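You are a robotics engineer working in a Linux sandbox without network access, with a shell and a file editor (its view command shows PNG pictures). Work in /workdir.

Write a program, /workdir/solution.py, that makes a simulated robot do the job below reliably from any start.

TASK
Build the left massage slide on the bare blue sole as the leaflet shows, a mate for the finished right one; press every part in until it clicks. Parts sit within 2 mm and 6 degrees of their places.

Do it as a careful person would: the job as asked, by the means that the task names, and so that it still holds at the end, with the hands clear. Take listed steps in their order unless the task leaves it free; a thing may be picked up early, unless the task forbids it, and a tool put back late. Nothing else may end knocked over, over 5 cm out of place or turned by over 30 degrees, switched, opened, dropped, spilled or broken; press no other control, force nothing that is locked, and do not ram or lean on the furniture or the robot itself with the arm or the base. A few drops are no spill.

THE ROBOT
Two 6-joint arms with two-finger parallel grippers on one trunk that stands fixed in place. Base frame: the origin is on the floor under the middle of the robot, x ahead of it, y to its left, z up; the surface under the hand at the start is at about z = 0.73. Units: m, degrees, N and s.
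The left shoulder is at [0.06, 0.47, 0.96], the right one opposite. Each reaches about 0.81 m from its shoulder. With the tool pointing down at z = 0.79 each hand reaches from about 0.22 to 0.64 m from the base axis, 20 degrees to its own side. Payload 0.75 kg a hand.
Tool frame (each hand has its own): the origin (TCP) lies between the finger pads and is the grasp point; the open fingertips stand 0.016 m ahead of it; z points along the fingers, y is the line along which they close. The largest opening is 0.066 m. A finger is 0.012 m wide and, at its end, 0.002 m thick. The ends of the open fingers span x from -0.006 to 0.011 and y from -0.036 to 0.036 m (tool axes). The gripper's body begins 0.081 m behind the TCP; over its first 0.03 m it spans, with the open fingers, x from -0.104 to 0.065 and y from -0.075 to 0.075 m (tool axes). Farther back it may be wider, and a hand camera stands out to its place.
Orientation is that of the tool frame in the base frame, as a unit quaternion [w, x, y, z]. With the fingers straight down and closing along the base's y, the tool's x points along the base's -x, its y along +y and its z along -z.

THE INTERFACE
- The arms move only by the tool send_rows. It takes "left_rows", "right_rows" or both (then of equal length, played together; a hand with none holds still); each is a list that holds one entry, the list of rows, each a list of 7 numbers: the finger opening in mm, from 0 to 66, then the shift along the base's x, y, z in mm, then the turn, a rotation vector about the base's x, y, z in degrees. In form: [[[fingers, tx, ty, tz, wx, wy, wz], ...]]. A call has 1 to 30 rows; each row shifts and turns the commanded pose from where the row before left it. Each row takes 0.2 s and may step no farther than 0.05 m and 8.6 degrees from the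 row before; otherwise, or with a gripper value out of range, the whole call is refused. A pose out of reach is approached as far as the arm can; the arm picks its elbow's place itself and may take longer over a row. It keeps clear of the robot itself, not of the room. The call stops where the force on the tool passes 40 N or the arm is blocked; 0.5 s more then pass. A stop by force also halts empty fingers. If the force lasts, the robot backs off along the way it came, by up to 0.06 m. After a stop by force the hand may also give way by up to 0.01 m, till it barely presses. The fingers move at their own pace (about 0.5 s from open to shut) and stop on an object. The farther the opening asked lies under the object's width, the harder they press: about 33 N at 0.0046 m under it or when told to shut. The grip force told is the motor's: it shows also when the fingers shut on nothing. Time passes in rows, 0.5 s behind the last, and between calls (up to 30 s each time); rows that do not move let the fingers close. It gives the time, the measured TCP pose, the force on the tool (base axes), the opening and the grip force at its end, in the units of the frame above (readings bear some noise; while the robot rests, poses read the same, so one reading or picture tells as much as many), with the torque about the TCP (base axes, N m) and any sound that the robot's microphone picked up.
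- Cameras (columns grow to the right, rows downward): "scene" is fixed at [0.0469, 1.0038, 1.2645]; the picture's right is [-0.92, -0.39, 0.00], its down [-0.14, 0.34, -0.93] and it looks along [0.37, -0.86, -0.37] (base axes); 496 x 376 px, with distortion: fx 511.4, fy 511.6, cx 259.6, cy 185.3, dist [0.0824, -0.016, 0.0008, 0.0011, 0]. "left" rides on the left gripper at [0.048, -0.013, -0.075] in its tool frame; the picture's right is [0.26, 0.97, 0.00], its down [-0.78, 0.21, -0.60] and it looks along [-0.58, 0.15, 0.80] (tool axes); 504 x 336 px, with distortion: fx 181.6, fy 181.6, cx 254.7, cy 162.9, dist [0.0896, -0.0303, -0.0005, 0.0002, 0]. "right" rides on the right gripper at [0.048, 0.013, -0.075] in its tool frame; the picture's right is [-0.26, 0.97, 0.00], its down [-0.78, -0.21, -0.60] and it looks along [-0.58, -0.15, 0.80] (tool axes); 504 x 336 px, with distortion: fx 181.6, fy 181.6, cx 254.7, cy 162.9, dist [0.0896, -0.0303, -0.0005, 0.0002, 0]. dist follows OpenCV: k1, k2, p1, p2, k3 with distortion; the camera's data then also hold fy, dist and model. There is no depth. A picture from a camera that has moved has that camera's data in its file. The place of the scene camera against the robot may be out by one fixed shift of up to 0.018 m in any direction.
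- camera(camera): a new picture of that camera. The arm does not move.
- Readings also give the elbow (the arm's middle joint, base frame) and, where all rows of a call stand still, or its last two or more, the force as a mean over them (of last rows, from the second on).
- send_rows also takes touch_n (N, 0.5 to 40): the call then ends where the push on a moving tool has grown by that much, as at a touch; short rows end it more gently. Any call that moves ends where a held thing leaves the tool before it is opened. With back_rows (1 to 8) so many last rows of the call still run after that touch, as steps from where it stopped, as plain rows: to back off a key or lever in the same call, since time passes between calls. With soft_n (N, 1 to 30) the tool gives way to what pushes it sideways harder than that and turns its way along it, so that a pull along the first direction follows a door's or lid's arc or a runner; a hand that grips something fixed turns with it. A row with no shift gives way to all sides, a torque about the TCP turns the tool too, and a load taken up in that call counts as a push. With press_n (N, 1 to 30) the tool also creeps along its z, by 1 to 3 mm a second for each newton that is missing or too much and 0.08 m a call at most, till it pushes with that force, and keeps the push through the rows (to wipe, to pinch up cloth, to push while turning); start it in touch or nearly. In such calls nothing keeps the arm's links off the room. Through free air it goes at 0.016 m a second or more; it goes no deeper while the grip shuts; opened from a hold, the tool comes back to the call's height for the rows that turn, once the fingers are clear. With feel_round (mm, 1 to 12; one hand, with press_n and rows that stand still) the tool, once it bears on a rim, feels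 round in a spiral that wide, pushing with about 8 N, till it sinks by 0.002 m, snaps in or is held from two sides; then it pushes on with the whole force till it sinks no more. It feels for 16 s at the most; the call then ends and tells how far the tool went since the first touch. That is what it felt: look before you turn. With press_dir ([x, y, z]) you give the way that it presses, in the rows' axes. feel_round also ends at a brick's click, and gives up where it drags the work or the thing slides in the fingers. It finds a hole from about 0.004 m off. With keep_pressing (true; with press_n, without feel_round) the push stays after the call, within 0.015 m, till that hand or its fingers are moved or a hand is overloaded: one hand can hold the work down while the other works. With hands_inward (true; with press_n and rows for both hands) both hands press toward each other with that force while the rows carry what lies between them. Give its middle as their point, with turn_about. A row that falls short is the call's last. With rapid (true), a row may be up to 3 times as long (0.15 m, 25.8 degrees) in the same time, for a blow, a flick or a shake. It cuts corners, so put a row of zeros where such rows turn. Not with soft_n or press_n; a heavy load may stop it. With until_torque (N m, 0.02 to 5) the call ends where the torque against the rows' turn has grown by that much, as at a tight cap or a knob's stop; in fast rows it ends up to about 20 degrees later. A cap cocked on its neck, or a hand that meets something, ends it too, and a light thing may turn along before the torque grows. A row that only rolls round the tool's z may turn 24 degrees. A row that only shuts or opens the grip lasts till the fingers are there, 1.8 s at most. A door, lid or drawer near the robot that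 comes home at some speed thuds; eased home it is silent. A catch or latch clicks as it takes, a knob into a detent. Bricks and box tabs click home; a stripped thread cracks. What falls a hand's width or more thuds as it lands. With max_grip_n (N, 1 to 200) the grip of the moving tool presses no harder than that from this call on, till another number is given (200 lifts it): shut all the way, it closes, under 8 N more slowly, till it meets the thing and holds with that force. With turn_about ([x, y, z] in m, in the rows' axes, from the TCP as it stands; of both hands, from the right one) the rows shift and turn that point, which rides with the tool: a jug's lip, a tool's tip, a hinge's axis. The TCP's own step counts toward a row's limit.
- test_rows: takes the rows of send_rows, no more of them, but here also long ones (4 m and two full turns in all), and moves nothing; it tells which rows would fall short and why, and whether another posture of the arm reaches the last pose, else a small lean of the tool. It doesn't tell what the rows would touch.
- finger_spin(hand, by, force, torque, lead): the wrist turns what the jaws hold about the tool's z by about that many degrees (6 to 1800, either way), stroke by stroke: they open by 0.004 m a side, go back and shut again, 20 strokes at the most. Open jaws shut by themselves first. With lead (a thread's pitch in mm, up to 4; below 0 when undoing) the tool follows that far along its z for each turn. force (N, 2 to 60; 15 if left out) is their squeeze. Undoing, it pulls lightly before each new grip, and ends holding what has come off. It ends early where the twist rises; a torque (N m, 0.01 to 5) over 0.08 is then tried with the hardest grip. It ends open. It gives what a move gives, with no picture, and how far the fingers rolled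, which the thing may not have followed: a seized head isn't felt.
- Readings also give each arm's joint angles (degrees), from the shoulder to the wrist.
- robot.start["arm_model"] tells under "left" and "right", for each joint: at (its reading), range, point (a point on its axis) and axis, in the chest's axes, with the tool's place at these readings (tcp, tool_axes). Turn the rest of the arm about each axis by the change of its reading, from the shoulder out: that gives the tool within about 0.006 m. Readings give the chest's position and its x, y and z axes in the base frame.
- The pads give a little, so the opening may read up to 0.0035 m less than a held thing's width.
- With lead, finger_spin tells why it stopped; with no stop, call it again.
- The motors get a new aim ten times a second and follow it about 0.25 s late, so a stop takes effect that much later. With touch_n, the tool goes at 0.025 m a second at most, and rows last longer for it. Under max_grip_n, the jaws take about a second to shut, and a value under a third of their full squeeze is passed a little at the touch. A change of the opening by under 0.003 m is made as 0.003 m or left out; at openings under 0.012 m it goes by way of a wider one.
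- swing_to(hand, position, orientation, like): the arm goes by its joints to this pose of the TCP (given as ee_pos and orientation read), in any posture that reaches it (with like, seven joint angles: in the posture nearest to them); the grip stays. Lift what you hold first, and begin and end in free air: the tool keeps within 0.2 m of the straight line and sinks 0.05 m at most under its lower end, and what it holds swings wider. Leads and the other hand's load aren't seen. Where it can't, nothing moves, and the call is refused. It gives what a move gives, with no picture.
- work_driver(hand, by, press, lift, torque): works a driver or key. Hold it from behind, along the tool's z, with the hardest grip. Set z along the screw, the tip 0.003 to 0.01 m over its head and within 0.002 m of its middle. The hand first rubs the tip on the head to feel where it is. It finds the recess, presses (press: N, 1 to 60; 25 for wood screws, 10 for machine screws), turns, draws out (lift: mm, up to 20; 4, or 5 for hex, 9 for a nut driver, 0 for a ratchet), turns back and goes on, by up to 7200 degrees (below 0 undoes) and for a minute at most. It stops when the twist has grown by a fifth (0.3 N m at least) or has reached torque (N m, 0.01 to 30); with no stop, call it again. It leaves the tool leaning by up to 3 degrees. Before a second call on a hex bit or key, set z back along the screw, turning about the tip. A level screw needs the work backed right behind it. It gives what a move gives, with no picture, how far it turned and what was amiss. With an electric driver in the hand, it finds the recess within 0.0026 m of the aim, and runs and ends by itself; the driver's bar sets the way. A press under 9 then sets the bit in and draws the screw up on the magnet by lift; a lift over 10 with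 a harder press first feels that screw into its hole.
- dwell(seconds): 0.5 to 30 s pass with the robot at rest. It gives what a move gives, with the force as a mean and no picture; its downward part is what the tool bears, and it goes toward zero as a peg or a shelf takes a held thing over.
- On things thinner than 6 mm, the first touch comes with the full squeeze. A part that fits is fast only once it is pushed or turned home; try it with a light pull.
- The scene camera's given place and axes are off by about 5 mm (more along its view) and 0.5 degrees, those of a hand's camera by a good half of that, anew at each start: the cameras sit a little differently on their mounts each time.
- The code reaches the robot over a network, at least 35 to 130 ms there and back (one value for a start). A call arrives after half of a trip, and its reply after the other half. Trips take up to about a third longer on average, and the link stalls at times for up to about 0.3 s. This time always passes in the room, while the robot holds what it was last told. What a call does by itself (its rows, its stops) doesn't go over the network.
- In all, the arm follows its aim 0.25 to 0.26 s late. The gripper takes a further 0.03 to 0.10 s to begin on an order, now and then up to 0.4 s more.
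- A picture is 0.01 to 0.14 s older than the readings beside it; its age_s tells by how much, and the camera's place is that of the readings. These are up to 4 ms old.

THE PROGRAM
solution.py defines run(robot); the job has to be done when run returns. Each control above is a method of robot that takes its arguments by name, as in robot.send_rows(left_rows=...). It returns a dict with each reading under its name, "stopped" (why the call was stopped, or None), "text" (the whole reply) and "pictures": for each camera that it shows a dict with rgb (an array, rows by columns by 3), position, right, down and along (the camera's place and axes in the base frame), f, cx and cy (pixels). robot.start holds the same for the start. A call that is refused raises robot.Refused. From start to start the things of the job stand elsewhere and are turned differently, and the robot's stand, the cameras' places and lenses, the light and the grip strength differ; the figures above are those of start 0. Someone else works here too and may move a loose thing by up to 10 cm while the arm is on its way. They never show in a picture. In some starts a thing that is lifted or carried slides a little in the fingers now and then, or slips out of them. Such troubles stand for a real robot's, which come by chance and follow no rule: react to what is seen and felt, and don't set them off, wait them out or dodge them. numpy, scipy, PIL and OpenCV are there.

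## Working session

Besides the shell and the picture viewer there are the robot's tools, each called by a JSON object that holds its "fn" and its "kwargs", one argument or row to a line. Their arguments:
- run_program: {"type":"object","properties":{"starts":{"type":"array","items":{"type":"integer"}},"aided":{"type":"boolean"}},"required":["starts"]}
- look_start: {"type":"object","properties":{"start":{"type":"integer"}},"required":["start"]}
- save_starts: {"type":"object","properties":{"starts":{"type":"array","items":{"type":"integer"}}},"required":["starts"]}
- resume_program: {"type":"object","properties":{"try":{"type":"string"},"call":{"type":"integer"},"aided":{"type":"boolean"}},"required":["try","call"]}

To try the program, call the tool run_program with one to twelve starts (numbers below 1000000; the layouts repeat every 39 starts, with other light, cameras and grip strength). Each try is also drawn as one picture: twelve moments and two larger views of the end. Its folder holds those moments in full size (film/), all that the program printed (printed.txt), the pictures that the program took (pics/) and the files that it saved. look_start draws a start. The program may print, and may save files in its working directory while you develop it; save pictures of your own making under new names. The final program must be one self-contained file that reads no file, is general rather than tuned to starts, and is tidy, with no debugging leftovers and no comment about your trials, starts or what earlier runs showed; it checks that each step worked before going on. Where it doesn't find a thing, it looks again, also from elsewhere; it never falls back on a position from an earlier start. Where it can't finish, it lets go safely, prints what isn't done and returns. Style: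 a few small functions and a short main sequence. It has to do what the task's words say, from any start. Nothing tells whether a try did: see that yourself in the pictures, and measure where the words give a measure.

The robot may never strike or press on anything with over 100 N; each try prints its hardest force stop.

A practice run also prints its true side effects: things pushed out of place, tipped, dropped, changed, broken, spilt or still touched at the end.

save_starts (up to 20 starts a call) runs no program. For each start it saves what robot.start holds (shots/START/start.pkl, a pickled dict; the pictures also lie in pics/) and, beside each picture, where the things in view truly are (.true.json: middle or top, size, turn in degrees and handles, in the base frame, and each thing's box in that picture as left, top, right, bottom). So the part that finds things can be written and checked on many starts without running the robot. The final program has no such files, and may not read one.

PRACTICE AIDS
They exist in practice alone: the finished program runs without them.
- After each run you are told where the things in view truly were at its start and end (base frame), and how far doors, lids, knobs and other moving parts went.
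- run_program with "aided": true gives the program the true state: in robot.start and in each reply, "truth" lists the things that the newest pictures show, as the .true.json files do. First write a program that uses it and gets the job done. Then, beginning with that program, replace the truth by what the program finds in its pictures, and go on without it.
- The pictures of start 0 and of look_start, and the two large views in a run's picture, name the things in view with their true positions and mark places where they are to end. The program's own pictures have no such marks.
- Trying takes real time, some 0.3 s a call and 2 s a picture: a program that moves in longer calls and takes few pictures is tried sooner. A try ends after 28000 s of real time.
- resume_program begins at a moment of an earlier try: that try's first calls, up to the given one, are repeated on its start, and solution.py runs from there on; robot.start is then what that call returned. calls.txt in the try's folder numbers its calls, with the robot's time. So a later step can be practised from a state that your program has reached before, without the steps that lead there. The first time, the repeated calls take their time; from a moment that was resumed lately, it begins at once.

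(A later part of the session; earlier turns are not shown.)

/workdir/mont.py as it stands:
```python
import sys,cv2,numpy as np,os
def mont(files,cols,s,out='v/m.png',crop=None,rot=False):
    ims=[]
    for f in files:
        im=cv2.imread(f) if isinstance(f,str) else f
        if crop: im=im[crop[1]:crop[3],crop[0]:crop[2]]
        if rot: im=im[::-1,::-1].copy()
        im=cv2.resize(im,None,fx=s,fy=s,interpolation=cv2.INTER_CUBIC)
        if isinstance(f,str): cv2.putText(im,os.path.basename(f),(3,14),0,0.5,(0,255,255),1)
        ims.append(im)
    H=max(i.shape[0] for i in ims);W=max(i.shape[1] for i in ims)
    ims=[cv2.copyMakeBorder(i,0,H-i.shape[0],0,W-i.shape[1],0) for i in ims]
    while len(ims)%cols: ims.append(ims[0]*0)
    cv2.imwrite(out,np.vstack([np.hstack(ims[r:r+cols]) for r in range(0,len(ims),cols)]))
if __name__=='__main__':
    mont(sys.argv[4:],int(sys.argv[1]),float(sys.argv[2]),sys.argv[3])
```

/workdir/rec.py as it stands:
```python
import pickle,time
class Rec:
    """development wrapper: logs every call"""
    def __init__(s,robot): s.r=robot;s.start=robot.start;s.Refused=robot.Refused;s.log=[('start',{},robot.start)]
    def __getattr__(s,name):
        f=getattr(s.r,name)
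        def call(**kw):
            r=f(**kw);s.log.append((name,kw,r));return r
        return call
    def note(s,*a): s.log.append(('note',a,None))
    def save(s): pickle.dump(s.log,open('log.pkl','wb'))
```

View /workdir/v/m.png

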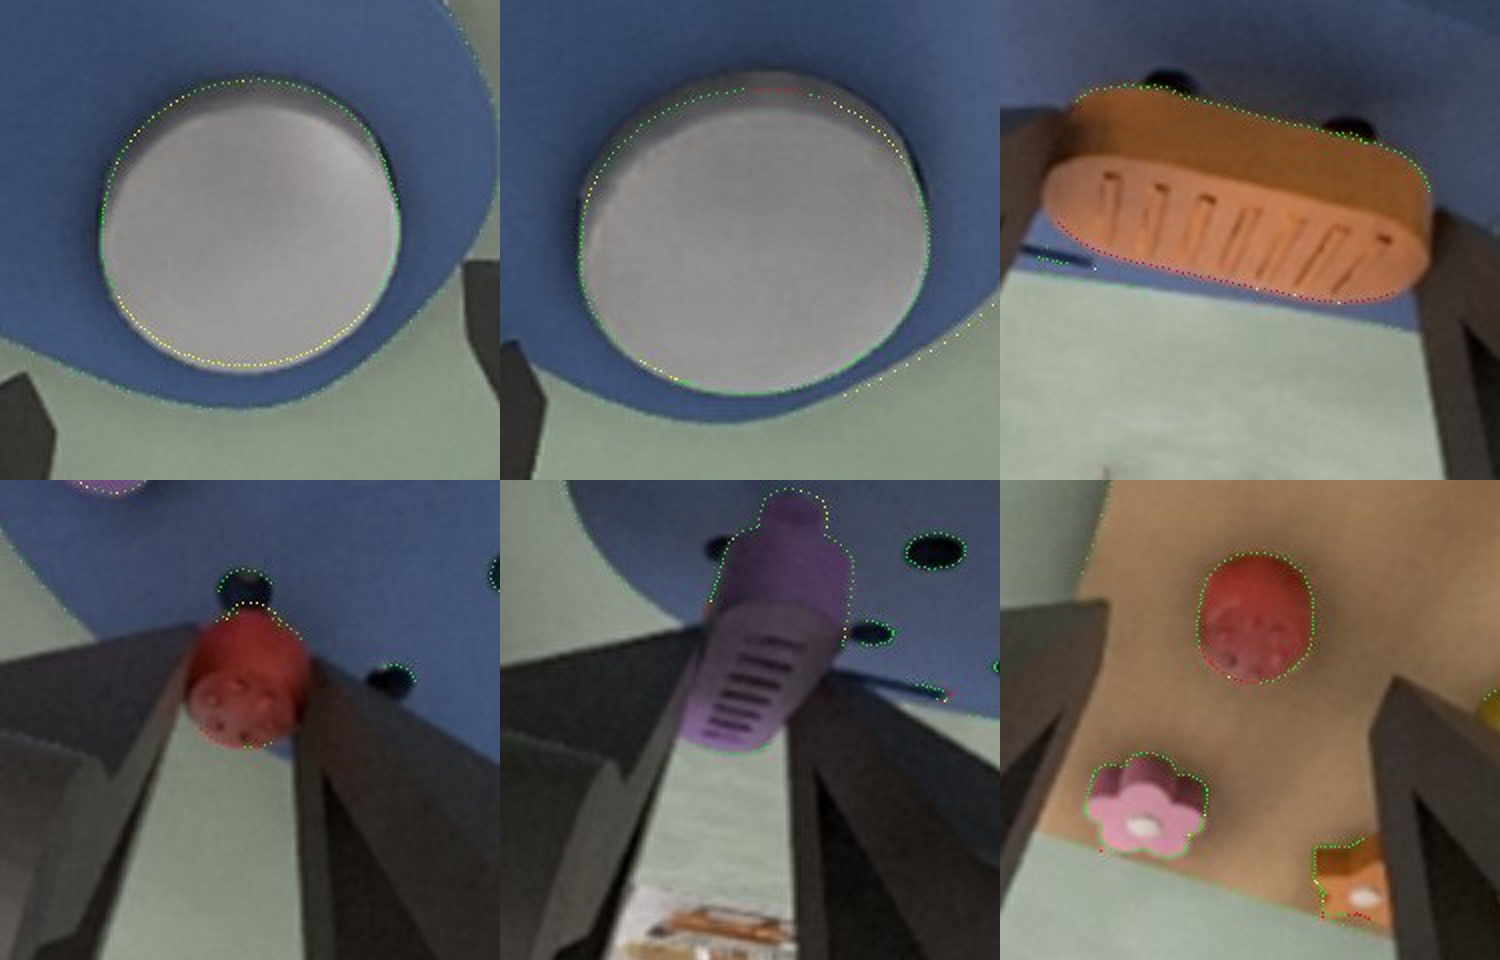

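```bash
cd /workdir; ls; wc -l sol.py harness.py dbg.py; cat harness.py; cat solution.py
```

```text
__pycache__
an11.py
an16.py
an16b.py
an17.py
an18.py
an19.py
an7.py
an8.py
an9.py
arm.py
ba.py
board1.pkl
board1.py
board2.pkl
board2.py
chk1.py
dbg.py
dev.py
fing.py
fing2.py
harness.py
lay.py
models0.py
mont.py
ph.py
pics
rec.py
runs
shapes.py
shots
sol.py
sole1.pkl
sole1.py
sole2.pkl
sole2.py
solenorm.py
solution.py
start0
strap1.pkl
strap1.py
strap2.py
t1.py
t2.py
t3.py
t4.py
v
views8.pkl
vis.py
z1.py
z2.py
z3.py
z4.py
z5.py
z6.py
z7.py
zoom.py
  766 sol.py
   71 harness.py
   32 dbg.py
  869 total
"""development only: logs, debug pictures and check points round sol.py"""
import sys,pickle,os,time,traceback,glob
sys.path.insert(0,'/workdir')
from dbg import *
from rec import Rec
import sol
LOG=[];N=[0];CALLS=[0]
def log(*a): LOG.append(' '.join(map(str,a)))
def r1(x): return ' '.join(f'{v:.1f}' for v in np.ravel(x))
def wrap(obj,name,after=None,before=None):
    f=getattr(obj,name)
    def g(*a,**k):
        if before: before(*a,**k)
        r=f(*a,**k)
        if after: after(r,*a,**k)
        return r
    setattr(obj,name,g)
def shot(tag):
    if not sol.DEBUG: return
    N[0]+=1;v=sol.DEBUG[-1]['view'];ds=[d for d in sol.DEBUG if d['view'] is v]
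    if tag.startswith('match'): ds=[max(ds,key=lambda d:np.mean(d['seen']&(abs(d['r'])<1)))]
    cv2.imwrite(f'd{N[0]:03d}_{tag}.jpg'.replace(' ','').replace(',','_'),draw(ds),[1,85])
    out=' '.join(f"[{np.mean(d['seen']&(abs(d['r'])<1)):.2f} n{len(d['r'])}]" for d in ds);sol.DEBUG.clear();return f'd{N[0]} {out}'
def rel(arm):
    if getattr(arm,'part',None) and W: return vec(inv(W[0][2].pose@arm.part.seat)@arm.tool@arm.held)
W=[]
def install():
    f=sol.observe
    def observe(arm,thing,*a,**k):
        try: return f(arm,thing,*a,**k)
        finally: log('  see',thing.name,r1(xyzyaw(thing.pose)),shot(thing.name),*(['rel',r1(rel(arm)),'| slip',r1(vec(inv(arm.gripped)@arm.held))] if arm.part else []))
    sol.observe=observe
    wrap(sol,'match',lambda r,v,t,*a:log('  match',t.name,r,r1(xyzyaw(t.pose)),shot('match'+t.name)))
    def state(arm):
        x=[l for l in arm.reply['text'].split('\n') if not l.startswith(('left_','right_','chest','time','left joints allow','right joints allow'))]
        e=rel(arm);return (r1(e[:3]) if e is not None else 'tcp '+r1(arm.tool[:3,3]))+f' F{arm.force[2]:.0f} '+' '.join(x)[:200]
    def nudge(r,arm,*a,**k):
        if LOG[-1].startswith('    nudge'): LOG[-1]+='| '+state(arm)
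        else: log('    nudge',state(arm))
    wrap(Arm,'nudge',nudge)
    def push(r,arm,f,*a,**k):
        if LOG[-1].startswith('    push'): LOG[-1]+=f'| {f[2]:.0f}: '+state(arm)
        else: log(f'    push {f[2]:.0f}:',state(arm))
    wrap(Arm,'push',push)
    def follow(r,arm,t,*a,**k):
        s=state(arm);e=apart(arm.tool,t[-1])
        if os.environ.get('ALL') or norm(e[:3])>14 or norm(e[3:])>3 or arm.force[2]>6.5 or not s.endswith(' '): log('    follow err',r1(e),s,'q',r1(arm.q))
    wrap(Arm,'follow',follow)
    wrap(Arm,'grip',lambda r,arm,o,**k:log('    grip',round(o),'gap',round(arm.gap,1),state(arm)))
    wrap(sol,'plan',lambda r,arm,part,places,*a,**k:log('plan',part.name,'w',r[1],'tilt',round(np.degrees(np.arcsin(norm(r[0][:2,2])))),'q',r1(arm.posture(places[0]@r[0]))))
def runner(first=0,last=99,base=None):
    def run(robot):
        robot=Rec(robot);install();t0=time.time()
        sol.print=lambda *a:(log(*a),print(*a))
        if base:
            w=pickle.load(open(f'/workdir/runs/{base}/cp{first}.pkl','rb'))
            for A in w[:2]: A.robot=robot
        else: w=sol.setup(robot)
        W.append(w)
        try:
            for i,step in enumerate(sol.steps(*w)):
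                if not first<=i<=last+1: continue
                for A in w[:2]: A.robot=None
                pickle.dump(w,open(f'cp{i}.pkl','wb'))
                for A in w[:2]: A.robot=robot
                log(f'== step {i} after call',sum(e[0] not in('start','note') for e in robot.log),'real',round(time.time()-t0))
                if i<=last: step()
        except Exception as e: log(traceback.format_exc());print('FAILED',repr(e))
        finally:
            robot.save();open('log.txt','w').write('\n'.join(LOG)+'\n')
    return run
import sys; sys.path.insert(0,'/workdir')
import harness
run=harness.runner(0,5)
```

```bash
cd /workdir; sed -n 1,420p sol.py
```

```text
from itertools import product

import cv2
import numpy as np
from scipy.interpolate import CubicSpline
from scipy.spatial.distance import cdist
from scipy.spatial.transform import Rotation

inv, norm = np.linalg.inv, np.linalg.norm
TABLE = 730


# ---------------------------------------------------------------- poses

def pose(shift=(0, 0, 0), turn=(0, 0, 0)):
    T = np.eye(4)
    T[:3, :3] = cv2.Rodrigues(np.radians(np.array(turn, float)))[0]
    T[:3, 3] = shift
    return T


def flat(x, y, z, yaw=0):
    return pose((x, y, z), (0, 0, yaw))


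def pointing_down(x, y, z, yaw, tilt):
    """A tool pose whose fingers lean by tilt toward the heading yaw."""
    return flat(x, y, z, yaw) @ pose(turn=(0, 180 - tilt, 0))


def up(height):
    return pose((0, 0, height))


def apart(A, B):
    """The shift and the turn that take pose B to pose A."""
    return np.r_[A[:3, 3] - B[:3, 3], Rotation.from_matrix(A[:3, :3] @ B[:3, :3].T).as_rotvec(degrees=True)]


def yaw_of(T):
    return np.degrees(np.arctan2(T[1, 0], T[0, 0]))


def carry(T, points):
    return np.asarray(points, float) @ T[:3, :3].T + T[:3, 3]


# ---------------------------------------------------------------- shapes

def oblong(a, b, r, n=32):
    """A rectangle of half sizes a and b, grown by r with round corners."""
    t = (np.arange(n) + 0.5) * 2 * np.pi / n
    P = np.c_[np.cos(t), np.sin(t)]
    return r * P + np.sign(P) * (a, b)


def disc(r, x=0, y=0):
    return oblong(0, 0, r) + (x, y)


def level(outline, *heights):
    return np.vstack([np.c_[outline, np.full(len(outline), z)] for z in heights])


def along(loop, step):
    """Evenly spaced points on a closed polygon, and for each a point a little farther on."""
    loop = np.vstack([loop, loop[:1]])
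    s = np.r_[0, np.cumsum(norm(np.diff(loop, axis=0), axis=1))]
    at = np.arange(step / 2, s[-1], step)
    return [np.c_[tuple(np.interp(at + d, s, c) for c in loop.T)] for d in (0, 0.02)]


def smooth(loop):
    loop = np.vstack([loop, loop[:1]])
    s = np.r_[0, np.cumsum(norm(np.diff(loop, axis=0), axis=1))]
    return CubicSpline(s, loop, bc_type='periodic')(np.linspace(0, s[-1], 120, endpoint=False))


class Solid:
    """A one-coloured body: convex pieces, or a slab (outline, thickness) below z = 0; and the rims of its holes."""

    def __init__(self, colour, pieces=(), slab=None, holes=()):
        self.colour, self.pieces, self.slab, self.holes = colour, pieces, slab, holes

    def loops(self, eye):
        """The outlines that are seen from the point eye."""
        if self.slab:
            outline, thickness = self.slab
            edge, ray = np.roll(outline, -1, 0) - outline, eye[:2] - outline
            return [np.c_[outline, -thickness * (edge[:, 1] * ray[:, 0] > edge[:, 0] * ray[:, 1])]]
        loops = []
        for piece in self.pieces:
            rays = piece - eye
            ahead = rays.mean(0)
            plane = rays @ np.linalg.svd([ahead])[2][1:].T / (rays @ ahead)[:, None]
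            loops.append(piece[cv2.convexHull(plane.astype(np.float32), returnPoints=False)[:, 0]])
        return loops


def pegged(solid, r, length, *places):
    return Solid(solid.colour, solid.pieces + [level(disc(r, x), -length, 0) for x in places])


def sunk(solid, depth=0):
    """What stands out of a surface at this height."""
    return Solid(solid.colour, [np.maximum(p, (-999, -999, depth)) for p in solid.pieces if p[:, 2].max() > depth])


def pad(colour, a, r, height, top_r, top, bottom=0):
    return Solid(colour, [np.vstack([level(oblong(a, 0, r), bottom, height), level(oblong(a, 0, top_r), top)])])


def fivefold(colour, outline, height):
    return Solid(colour, [carry(flat(0, 0, 0, yaw), level(outline, 0, height)) for yaw in range(0, 360, 72)])


def strap(span, height, wall):
    """An arched band with a tab under each foot and a hole in its top."""
    t = np.linspace(0, np.pi / 2, 7)
    sides = [np.r_[[[span + d, 0]], np.c_[14 + (span + d - 14) * abs(np.cos(t)) ** 1.08,
                                          wall + (height + d - wall) * np.sin(t) ** 1.08]] for d in (2.1, -2.1)]
    outer, inner = (np.r_[side, side[::-1] * (-1, 1)] for side in sides)
    band = [np.array([[x, y, z] for x, z in (*outer[k:k + 2], *inner[k:k + 2]) for y in (-17, 17)])
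            for k in range(len(outer) - 1)]
    tabs = [level(oblong(2.1, 12, 0, 4) + (x, 0), -8.8, 0) for x in (span, -span)]
    return Solid('pale', band + tabs)


def fingers(gap, *pieces):
    return Solid('dark', [(np.array(p) + (0, gap / 2, 0)) * (1, side, 1) for p in pieces for side in (1, -1)])


FINGER = [[7.8, 0, 15.9], [7.8, 2.6, 15.9], [-1.7, 0, 15.7], [15.8, 18.1, -22], [-22.5, 5.7, -42]]
KNUCKLES = [[[18, 6, -31], [8, 24, -10], [27, 6, -39], [27, 27, -48], [33, 11, -61], [26, 27, -56], [-23, 4, -44], [-28, 45, -59]],
            [[27, 10, -50], [29, 21, -53], [27, 10, -75], [8, 8, -75], [-26, 9, -65], [-1, 40, -82], [-20, 4, -46], [-37, 13, -55]]]

STUDS = {colour: pegged(pad(colour, 0, 8.35, 7.6, 7.3, 9.4), 4, 8.6, 0) for colour in ('red', 'yellow', 'green')}
PEG_HOLES = [(x, y) for y in (-75, -44) for x in (-28, 0, 28)] + [(20, 50), (20, 20), (20, -10), (-17, 34), (-17, 6), (-19, -105), (13, -105)]
SOLE = Solid('blue', slab=(smooth(np.array([
    [-28.2, 121.3], [-38.3, 105.3], [-41.5, 82.9], [-40.9, 53.1], [-42.8, 22.9], [-50.7, -17.1], [-54.8, -53.2],
    [-54.2, -82.9], [-44.8, -112.7], [-22.7, -130.3], [3.4, -132.6], [27.1, -125.3], [44.0, -106.9], [52.8, -81.1],
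    [54.5, -47.7], [51.0, -12.2], [44.6, 27.4], [41.7, 63.2], [41.9, 87.2], [37.9, 106.7], [28.8, 120.6],
    [14.6, 126.9], [-3.8, 128.1]])), 9),
    holes=[level(disc(4.4, *hole), 0) for hole in PEG_HOLES] + [level(disc(24.5, 0, 92), 0)]
    + [level(oblong(2.55, 12.65, 0, 4) + (side * x, y), 0) for x, y in ((41, -16), (47, -62)) for side in (1, -1)])
BOARD = Solid('wood', slab=(along(oblong(95, 95, 5) + (25, -25), 2)[0], 12))
RIDGE = pegged(pad('purple', 18.25, 7.45, 8.4, 6.2, 9.4), 4, 8.6, -16, 16)
ARCH = pegged(pad('orange', 14, 12.8, 10.6, 11, 11), 4, 8.6, -14, 14)
CUSHION = pad('pale', 0, 24, 6.8, 20, 11, -9)
STAR = pegged(fivefold('orange', np.array([[-12.4, 0], [-6, 4.35], [3.7, 0], [-6, -4.35]]), 8.3), 3, 6.6, 0)
FLOWER = pegged(fivefold('pink', np.r_[disc(4.7, -7.07), [[0, 3], [0, -3]]], 8), 3, 6.6, 0)
LOW, TALL = strap(47, 42, 10.3), strap(41, 57.3, 24.6)


# ---------------------------------------------------------------- pictures

SHADES = dict(table=[(120, 134, 116), (76, 85, 73), (160, 174, 155)], wood=[(145, 113, 74), (90, 70, 44)],
              red=[(160, 54, 44), (100, 30, 20)], yellow=[(175, 144, 37), (110, 85, 17)], green=[(60, 120, 60), (42, 82, 36)],
              orange=[(185, 104, 41), (114, 59, 18)], purple=[(112, 78, 134), (70, 46, 80)],
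              pink=[(180, 107, 123), (105, 57, 61)], blue=[(53, 75, 110), (30, 43, 61), (100, 122, 155)], dark=[(32, 32, 30)],
              pale=[(205, 201, 189), (131, 131, 121), (145, 146, 142), (82, 84, 80)])


def tint(rgb):
    log = np.log(np.asarray(rgb, np.float32) + 8)
    return np.stack([log[..., 0] - log[..., 1], log[..., 2] - log[..., 1], 0.25 * log.max(-1)], -1)


def white_balance(rgb):
    """The gains that give the table top its known shade."""
    t = tint(rgb)
    table = (abs(t[..., 0] + 0.13) < 0.11) & (abs(t[..., 1] + 0.14) < 0.12) & (rgb[..., 1] > 75)
    return SHADES['table'][0] / np.median(rgb[table], axis=0)


def sample(image, uv, outside=0):
    uv = uv.astype(np.float32)
    return cv2.remap(image, uv[..., 0], uv[..., 1], cv2.INTER_LINEAR, borderValue=outside)


class View:
    """A picture, the camera's pose, each pixel's share of each colour, and the pixels that the hand covers."""

    def __init__(self, picture, gains, camera, covers):
        self.lens, self.camera = picture, camera
        self.rgb = (picture['rgb'] * gains).astype(np.float32)
        tints = tint(cv2.GaussianBlur(self.rgb, (0, 0), 0.5)).reshape(-1, 3)
        far = np.array([cdist(tint(shades), tints).min(0) for shades in SHADES.values()], np.float32)
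        like = np.exp((far.min(0) - far) / 0.02)
        self.share = dict(zip(SHADES, (like / like.sum(0)).reshape(-1, *self.rgb.shape[:2])))
        self.hidden = np.pad(np.zeros(np.subtract(self.rgb.shape[:2], 2), np.uint8), 1, constant_values=255)
        self.cover(covers)

    def cover(self, covers):
        mask = np.zeros_like(self.hidden)
        for solid, T in covers:
            for loop in solid.loops(self.eye(T)):
                self.paint(mask, carry(T, loop), 255)
        self.hidden = self.hidden | cv2.dilate(mask, np.ones((7, 7), np.uint8))

    def eye(self, T):
        return carry(inv(T), self.camera[:3, 3])

    def pixels(self, points):
        lens, X = self.lens, carry(inv(self.camera), points)
        k1, k2, p1, p2, k3 = lens['dist']
        x, y = np.clip(X[..., :2] / np.maximum(X[..., 2:], 1), -1.6, 1.6).T
        r = x * x + y * y
        s = np.minimum(r, 3)
        grow = 1 + s * (k1 + s * (k2 + s * k3))
        return np.stack([lens['f'] * (x * grow + 2 * p1 * x * y + p2 * (r + 2 * x * x)) + lens['cx'],
                         lens['fy'] * (y * grow + p1 * (r + 2 * y * y) + 2 * p2 * x * y) + lens['cy']]).T

    def paint(self, image, loop, value):
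        cv2.fillPoly(image, [np.round(self.pixels(along(loop, 1)[0]) * 16).astype(np.int32)], value, shift=4)


def contour(view, T, model):
    """The visible outlines of a model at T: name, whether of a hole, points and their outward picture normals."""
    names = list(model)
    names[1:] = sorted(names[1:], key=lambda name: -norm(view.eye(T @ model[name][1])))
    label, outlines = np.zeros_like(view.hidden), []
    for number, name in enumerate(names, 1):
        solid, place = model[name]
        for hole, loops in enumerate((solid.loops(view.eye(T @ place)), solid.holes)):
            for loop in loops:
                view.paint(label, carry(T @ place, loop), 0 if hole else number)
                outlines.append((name, hole, number, carry(place, loop)))
    label |= view.hidden
    for name, hole, number, loop in outlines:
        points, ahead = along(loop, 1 if np.ptp(loop, axis=0).max() < 120 else 2.5)
        uv = view.pixels(carry(T, points))
        tangent = view.pixels(carry(T, ahead)) - uv
        normal = tangent[:, ::-1] * (1, -1) / (norm(tangent, axis=1, keepdims=True) + 1e-9)
        normal *= np.sign(np.sum(normal * (uv - uv.mean(0)))) * (-1 if hole else 1)
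        inner, outer = (sample(label, np.round(uv + k * normal)[None], 255)[0] for k in (-1.5, 1.8))
        keep = (inner == number) & (outer < number) & (norm(tangent, axis=1) > 0.004)
        if keep.any():
            yield name, hole, points[keep], normal[keep]


def find_edges(view, uv, normal, colour, hole, reach):
    """How far along each normal the colour ends (pixels), and whether it does."""
    t = np.arange(-reach - 2.5, reach + 2.6, 0.5)
    line = uv[:, None] + normal[:, None] * t[:, None]
    rgb, share = sample(view.rgb, line), sample(view.share[colour], line)
    if hole:
        lit = np.percentile(rgb[..., 2] * share, 80, axis=1)[:, None] + 1
        share = share * np.clip((rgb[..., 2] / lit - 0.55) / 0.3, 0, 1)
    drop = (share[:, 1:-9] + share[:, 2:-8] + share[:, 3:-7] - share[:, 7:-3] - share[:, 8:-2] - share[:, 9:-1]) / 3
    contrast = norm(rgb[:, 4:-6] - rgb[:, 6:-4], axis=2) / (rgb[:, 5:-5].max(2) + 20)
    best = np.argmax((drop > 0.4) * drop * contrast * np.exp(-(t[5:-5] / reach) ** 2), axis=1)
    rows = np.arange(len(uv))
    near = rgb[rows[:, None], best[:, None] + np.arange(1, 10)]
    change = np.array([[-1, 0, 1]]) if hole else near[:, :2].mean(1) - near[:, -2:].mean(1)
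    slope = np.maximum(-np.diff((near * change[:, None]).sum(2), axis=1), 0) ** 2 + 1e-9
    return t[best + 5] + slope @ np.arange(-1.75, 1.8, 0.5) / slope.sum(1), drop[rows, best] > 0.4


DEBUG = []
def fit(view, guess, model, free=(20, 20, 20, 5, 5, 5), reaches=(10, 6, 3, 2)):
    """Moves a model from a guessed pose onto the picture's edges. Gives the pose and, per solid, which points agree."""
    d, prior = np.zeros(6), 1 / np.square(free)

    def moved(d):
        return guess @ pose(d[:3], d[3:])

    for reach in reaches:
        found = []
        for name, hole, points, normal in contour(view, moved(d), model):
            uv = view.pixels(carry(moved(d), points))
            offset, seen = find_edges(view, uv, normal, model[name][0].colour, hole, reach)
            found.append(([name] * len(uv), points, normal, (uv * normal).sum(1) + offset, seen))
        if not found:
            return guess, {}
        names, points, normal, edge, seen = map(np.concatenate, zip(*found))

        def miss(d):
            return edge - (view.pixels(carry(moved(d), points)) * normal).sum(1)

        for scale in reach / np.arange(2, 6):
            r = miss(d)
            J = np.array([(r - miss(d + e)) / 0.01 for e in np.eye(6) * 0.01])
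            weighted = J * seen / (scale ** 2 + r ** 2) / 6
            d = d + np.linalg.solve(weighted @ J.T + np.diag(prior), weighted @ r - prior * d)
    agree = seen & (abs(miss(d)) < 1)
    DEBUG.append(dict(view=view, T=moved(d), points=points, seen=seen, r=miss(d), sd=np.sqrt(np.diag(inv(weighted @ J.T + np.diag(prior))))))
    return moved(d), {name: agree[names == name] for name in model if name in names}


def alone(solid):
    return {'it': (solid, np.eye(4))}


def support(agree):
    """The share of a model's visible outline that the picture bears out; little where little is visible."""
    return sum(a.sum() for a in agree.values()) / (sum(map(len, agree.values())) + 5)


def probes(model, floor):
    """Points that lie inside a model's solids or on the table round it, by colour."""
    found, corners = {}, []
    for solid, place in model.values():
        for piece in solid.pieces or [level(solid.slab[0], 0)]:
            piece = carry(place, piece)
            corners.append(piece[:, :2])
            inside = piece[np.linspace(0, len(piece) - 1, 20 if solid.slab else 4).astype(int)]
            inward = piece.mean(0) - inside
            found.setdefault(solid.colour, []).extend(inside + inward * np.minimum(0.4, 7 / norm(inward, axis=1))[:, None])
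    grown = (np.vstack(corners)[:, None] + disc(9)[::4]).reshape(-1, 2).astype(np.float32)
    ring = along(cv2.convexHull(grown)[:, 0], 1)[0]
    found['table'] = level(ring[::len(ring) // 20], floor)
    return {colour: np.array(points)[::1 + len(points) // 30] for colour, points in found.items()}


def search(view, model, centre, radius=160):
    """The likeliest poses of a model that lies on the table near the point centre."""
    spots = np.mgrid[-radius:radius:7, -radius:radius:7, 0:1].reshape(3, -1).T + centre
    yaws, colours, scores = range(0, 360, 10), probes(model, TABLE - centre[2]), 1
    for colour, points in colours.items():
        share = cv2.GaussianBlur(np.where(view.hidden, np.float32(0.5), view.share[colour]), (0, 0), 1.5)
        turned = [(spots[:, None] + carry(flat(0, 0, 0, yaw), points)).reshape(-1, 3) for yaw in yaws]
        scores *= 0.1 + np.array([sample(share, view.pixels(p).reshape(len(spots), -1, 2), 0.5).mean(1) for p in turned])
    for _ in range(6):
        yaw, spot = np.unravel_index(scores.argmax(), scores.shape)
        if scores[yaw, spot] < 0.45 ** len(colours):
            break
        yield flat(*spots[spot], yaws[yaw])
        scores[np.ix_((yaw + np.arange(-9, 10)) % 36, norm(spots - spots[spot], axis=1) < 30)] = 0


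# ---------------------------------------------------------------- arms

JOINTS = [0, 1, 3, 4, 5, 6]
PLAY = np.array([0.17, 0.9, 0.2, 0.15, 0.1, 0.15])    # how far friction lets each joint trail its aim
HAND = np.mgrid[-104:66:13, -75:76:15, -111:-80:15].reshape(3, -1).T
GIVE = np.array([0.73, 0.2, 0.11, 1.2, 0.25, 0])        # degrees that each joint yields to 1 N m


class Arm:
    def __init__(self, robot, side):
        self.robot, self.side = robot, side
        model, chest = robot.start['arm_model'][side], np.array(robot.start['chest position'])
        self.at, axes = np.array(model['at'])[JOINTS], np.array(model['axis'])[JOINTS]
        self.axes = axes / norm(axes, axis=1, keepdims=True)
        self.points = (np.array(model['point'])[JOINTS] + chest) * 1000
        self.home = pose((model['tcp'] + chest) * 1000, Rotation.from_matrix(np.transpose(model['tool_axes'])).as_rotvec(True))
        self.sign = 1 if side == 'right' else -1
        self.mount = flat(48, self.sign * 12.85, -74.5, 90 + self.sign * 14.83) @ pose(turn=(-36.62, 0, 0))
        self.gains = white_balance(robot.start['pictures'][side]['rgb'])
        self.opening, self.part, self.held = 66, None, None
        self.read(robot.start)
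        self.aim = self.q

    def forward(self, q):
        """The tool's pose at these joint angles, and its Jacobian."""
        T, axes, points = np.eye(4), [], []
        for axis, point, angle in zip(self.axes, self.points, q - self.at):
            axes.append(T[:3, :3] @ axis)
            points.append(carry(T, point))
            turn = pose(turn=axis * angle)
            turn[:3, 3] = point - carry(turn, point)
            T = T @ turn
        T = T @ self.home
        return T, np.c_[np.radians(np.cross(axes, T[:3, 3] - points)), axes].T

    def solve(self, target, q):
        for _ in range(25):
            T, J = self.forward(q)
            step = np.linalg.solve(J, apart(target, T))
            q = q + step / max(1, abs(step).max() / 15)
            if abs(step).max() < 0.002:
                break
        return q

    def posture(self, target):
        """The joint angles for a pose, elbow up and wrist unflipped."""
        x, y = carry(target, (0, 0, -200))[:2] - self.points[1, :2]
        heading = np.degrees(np.arctan2(y, x))
        roll = (heading - yaw_of(target) + 360) % 360 - 180
        return self.solve(target, np.array([heading, 30, 80, 0, 60, roll]))

    def strain(self, tool):
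        """How awkward a pose is for the arm: under 1 is at ease, over 10 out of reach."""
        wrist = carry(tool, (0, 0, -200)) - self.points[1]
        heading = np.arctan2(wrist[1], wrist[0])
        slope = np.arcsin(wrist[2] / norm(wrist)) - np.arccos(min(norm(wrist) / 606, 1))
        forearm = np.cos(slope) * np.cos(heading), np.cos(slope) * np.sin(heading), np.sin(slope)
        bend = np.degrees(np.arccos(forearm @ tool[:3, 2]))
        roll = (np.degrees(heading) - yaw_of(tool) + 360) % 360 - 180
        trunk = max(180 - carry(tool, HAND)[:, 0].min(), 0)
        return ((max(norm(wrist) - 510, 0) / 45) ** 4 + max(norm(wrist) - 590, 0) * 2 + (max(60 - bend, 0) / 22) ** 4
                + (roll / 90) ** 2 + max(abs(roll) - 155, 0) + trunk)

    def read(self, reply):
        w, *v = reply[self.side + '_orientation']
        self.tool = pose(np.multiply(reply[self.side + '_ee_pos'], 1000), Rotation.from_quat([*v, w]).as_rotvec(True))
        self.q = self.solve(self.tool, np.array(reply[self.side + '_joint angles'])[JOINTS])
        self.gap = reply[self.side + '_finger_gap'] * 1000
        self.force = np.array(reply.get(self.side + '_mean force', reply[self.side + '_contact_force']))
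        self.reply = reply

    def send(self, steps, **options):
        for first in range(0, len(steps), 30):
            rows = [[float(v) for v in (self.opening, *step)] for step in steps[first:first + 30]]
            self.read(self.robot.send_rows(**{self.side + '_rows': [rows]}, **options))
            if self.reply['stopped']:
                break
        return self.reply

    def drive(self, goals, pace=35, **options):
        """Goes through joint angles: first takes up each joint's slack, then turns all evenly."""
        q, aims, steps = self.q, [np.clip(self.aim, self.q - PLAY, self.q + PLAY)], []
        for goal in goals:
            lead = np.where(abs(goal - q) > 0.03, np.sign(goal - q) * PLAY, aims[-1] - q)
            aims += [q + lead, goal + lead]
            q = goal
        for number, ends in enumerate(zip(aims, aims[1:])):
            path = [self.forward(a)[0] for a in np.linspace(*ends, 7)]
            longest = max(max(norm(d[:3]) / (pace if number % 2 else 20), norm(d[3:]) / 7) for d in map(apart, path[1:], path))
```

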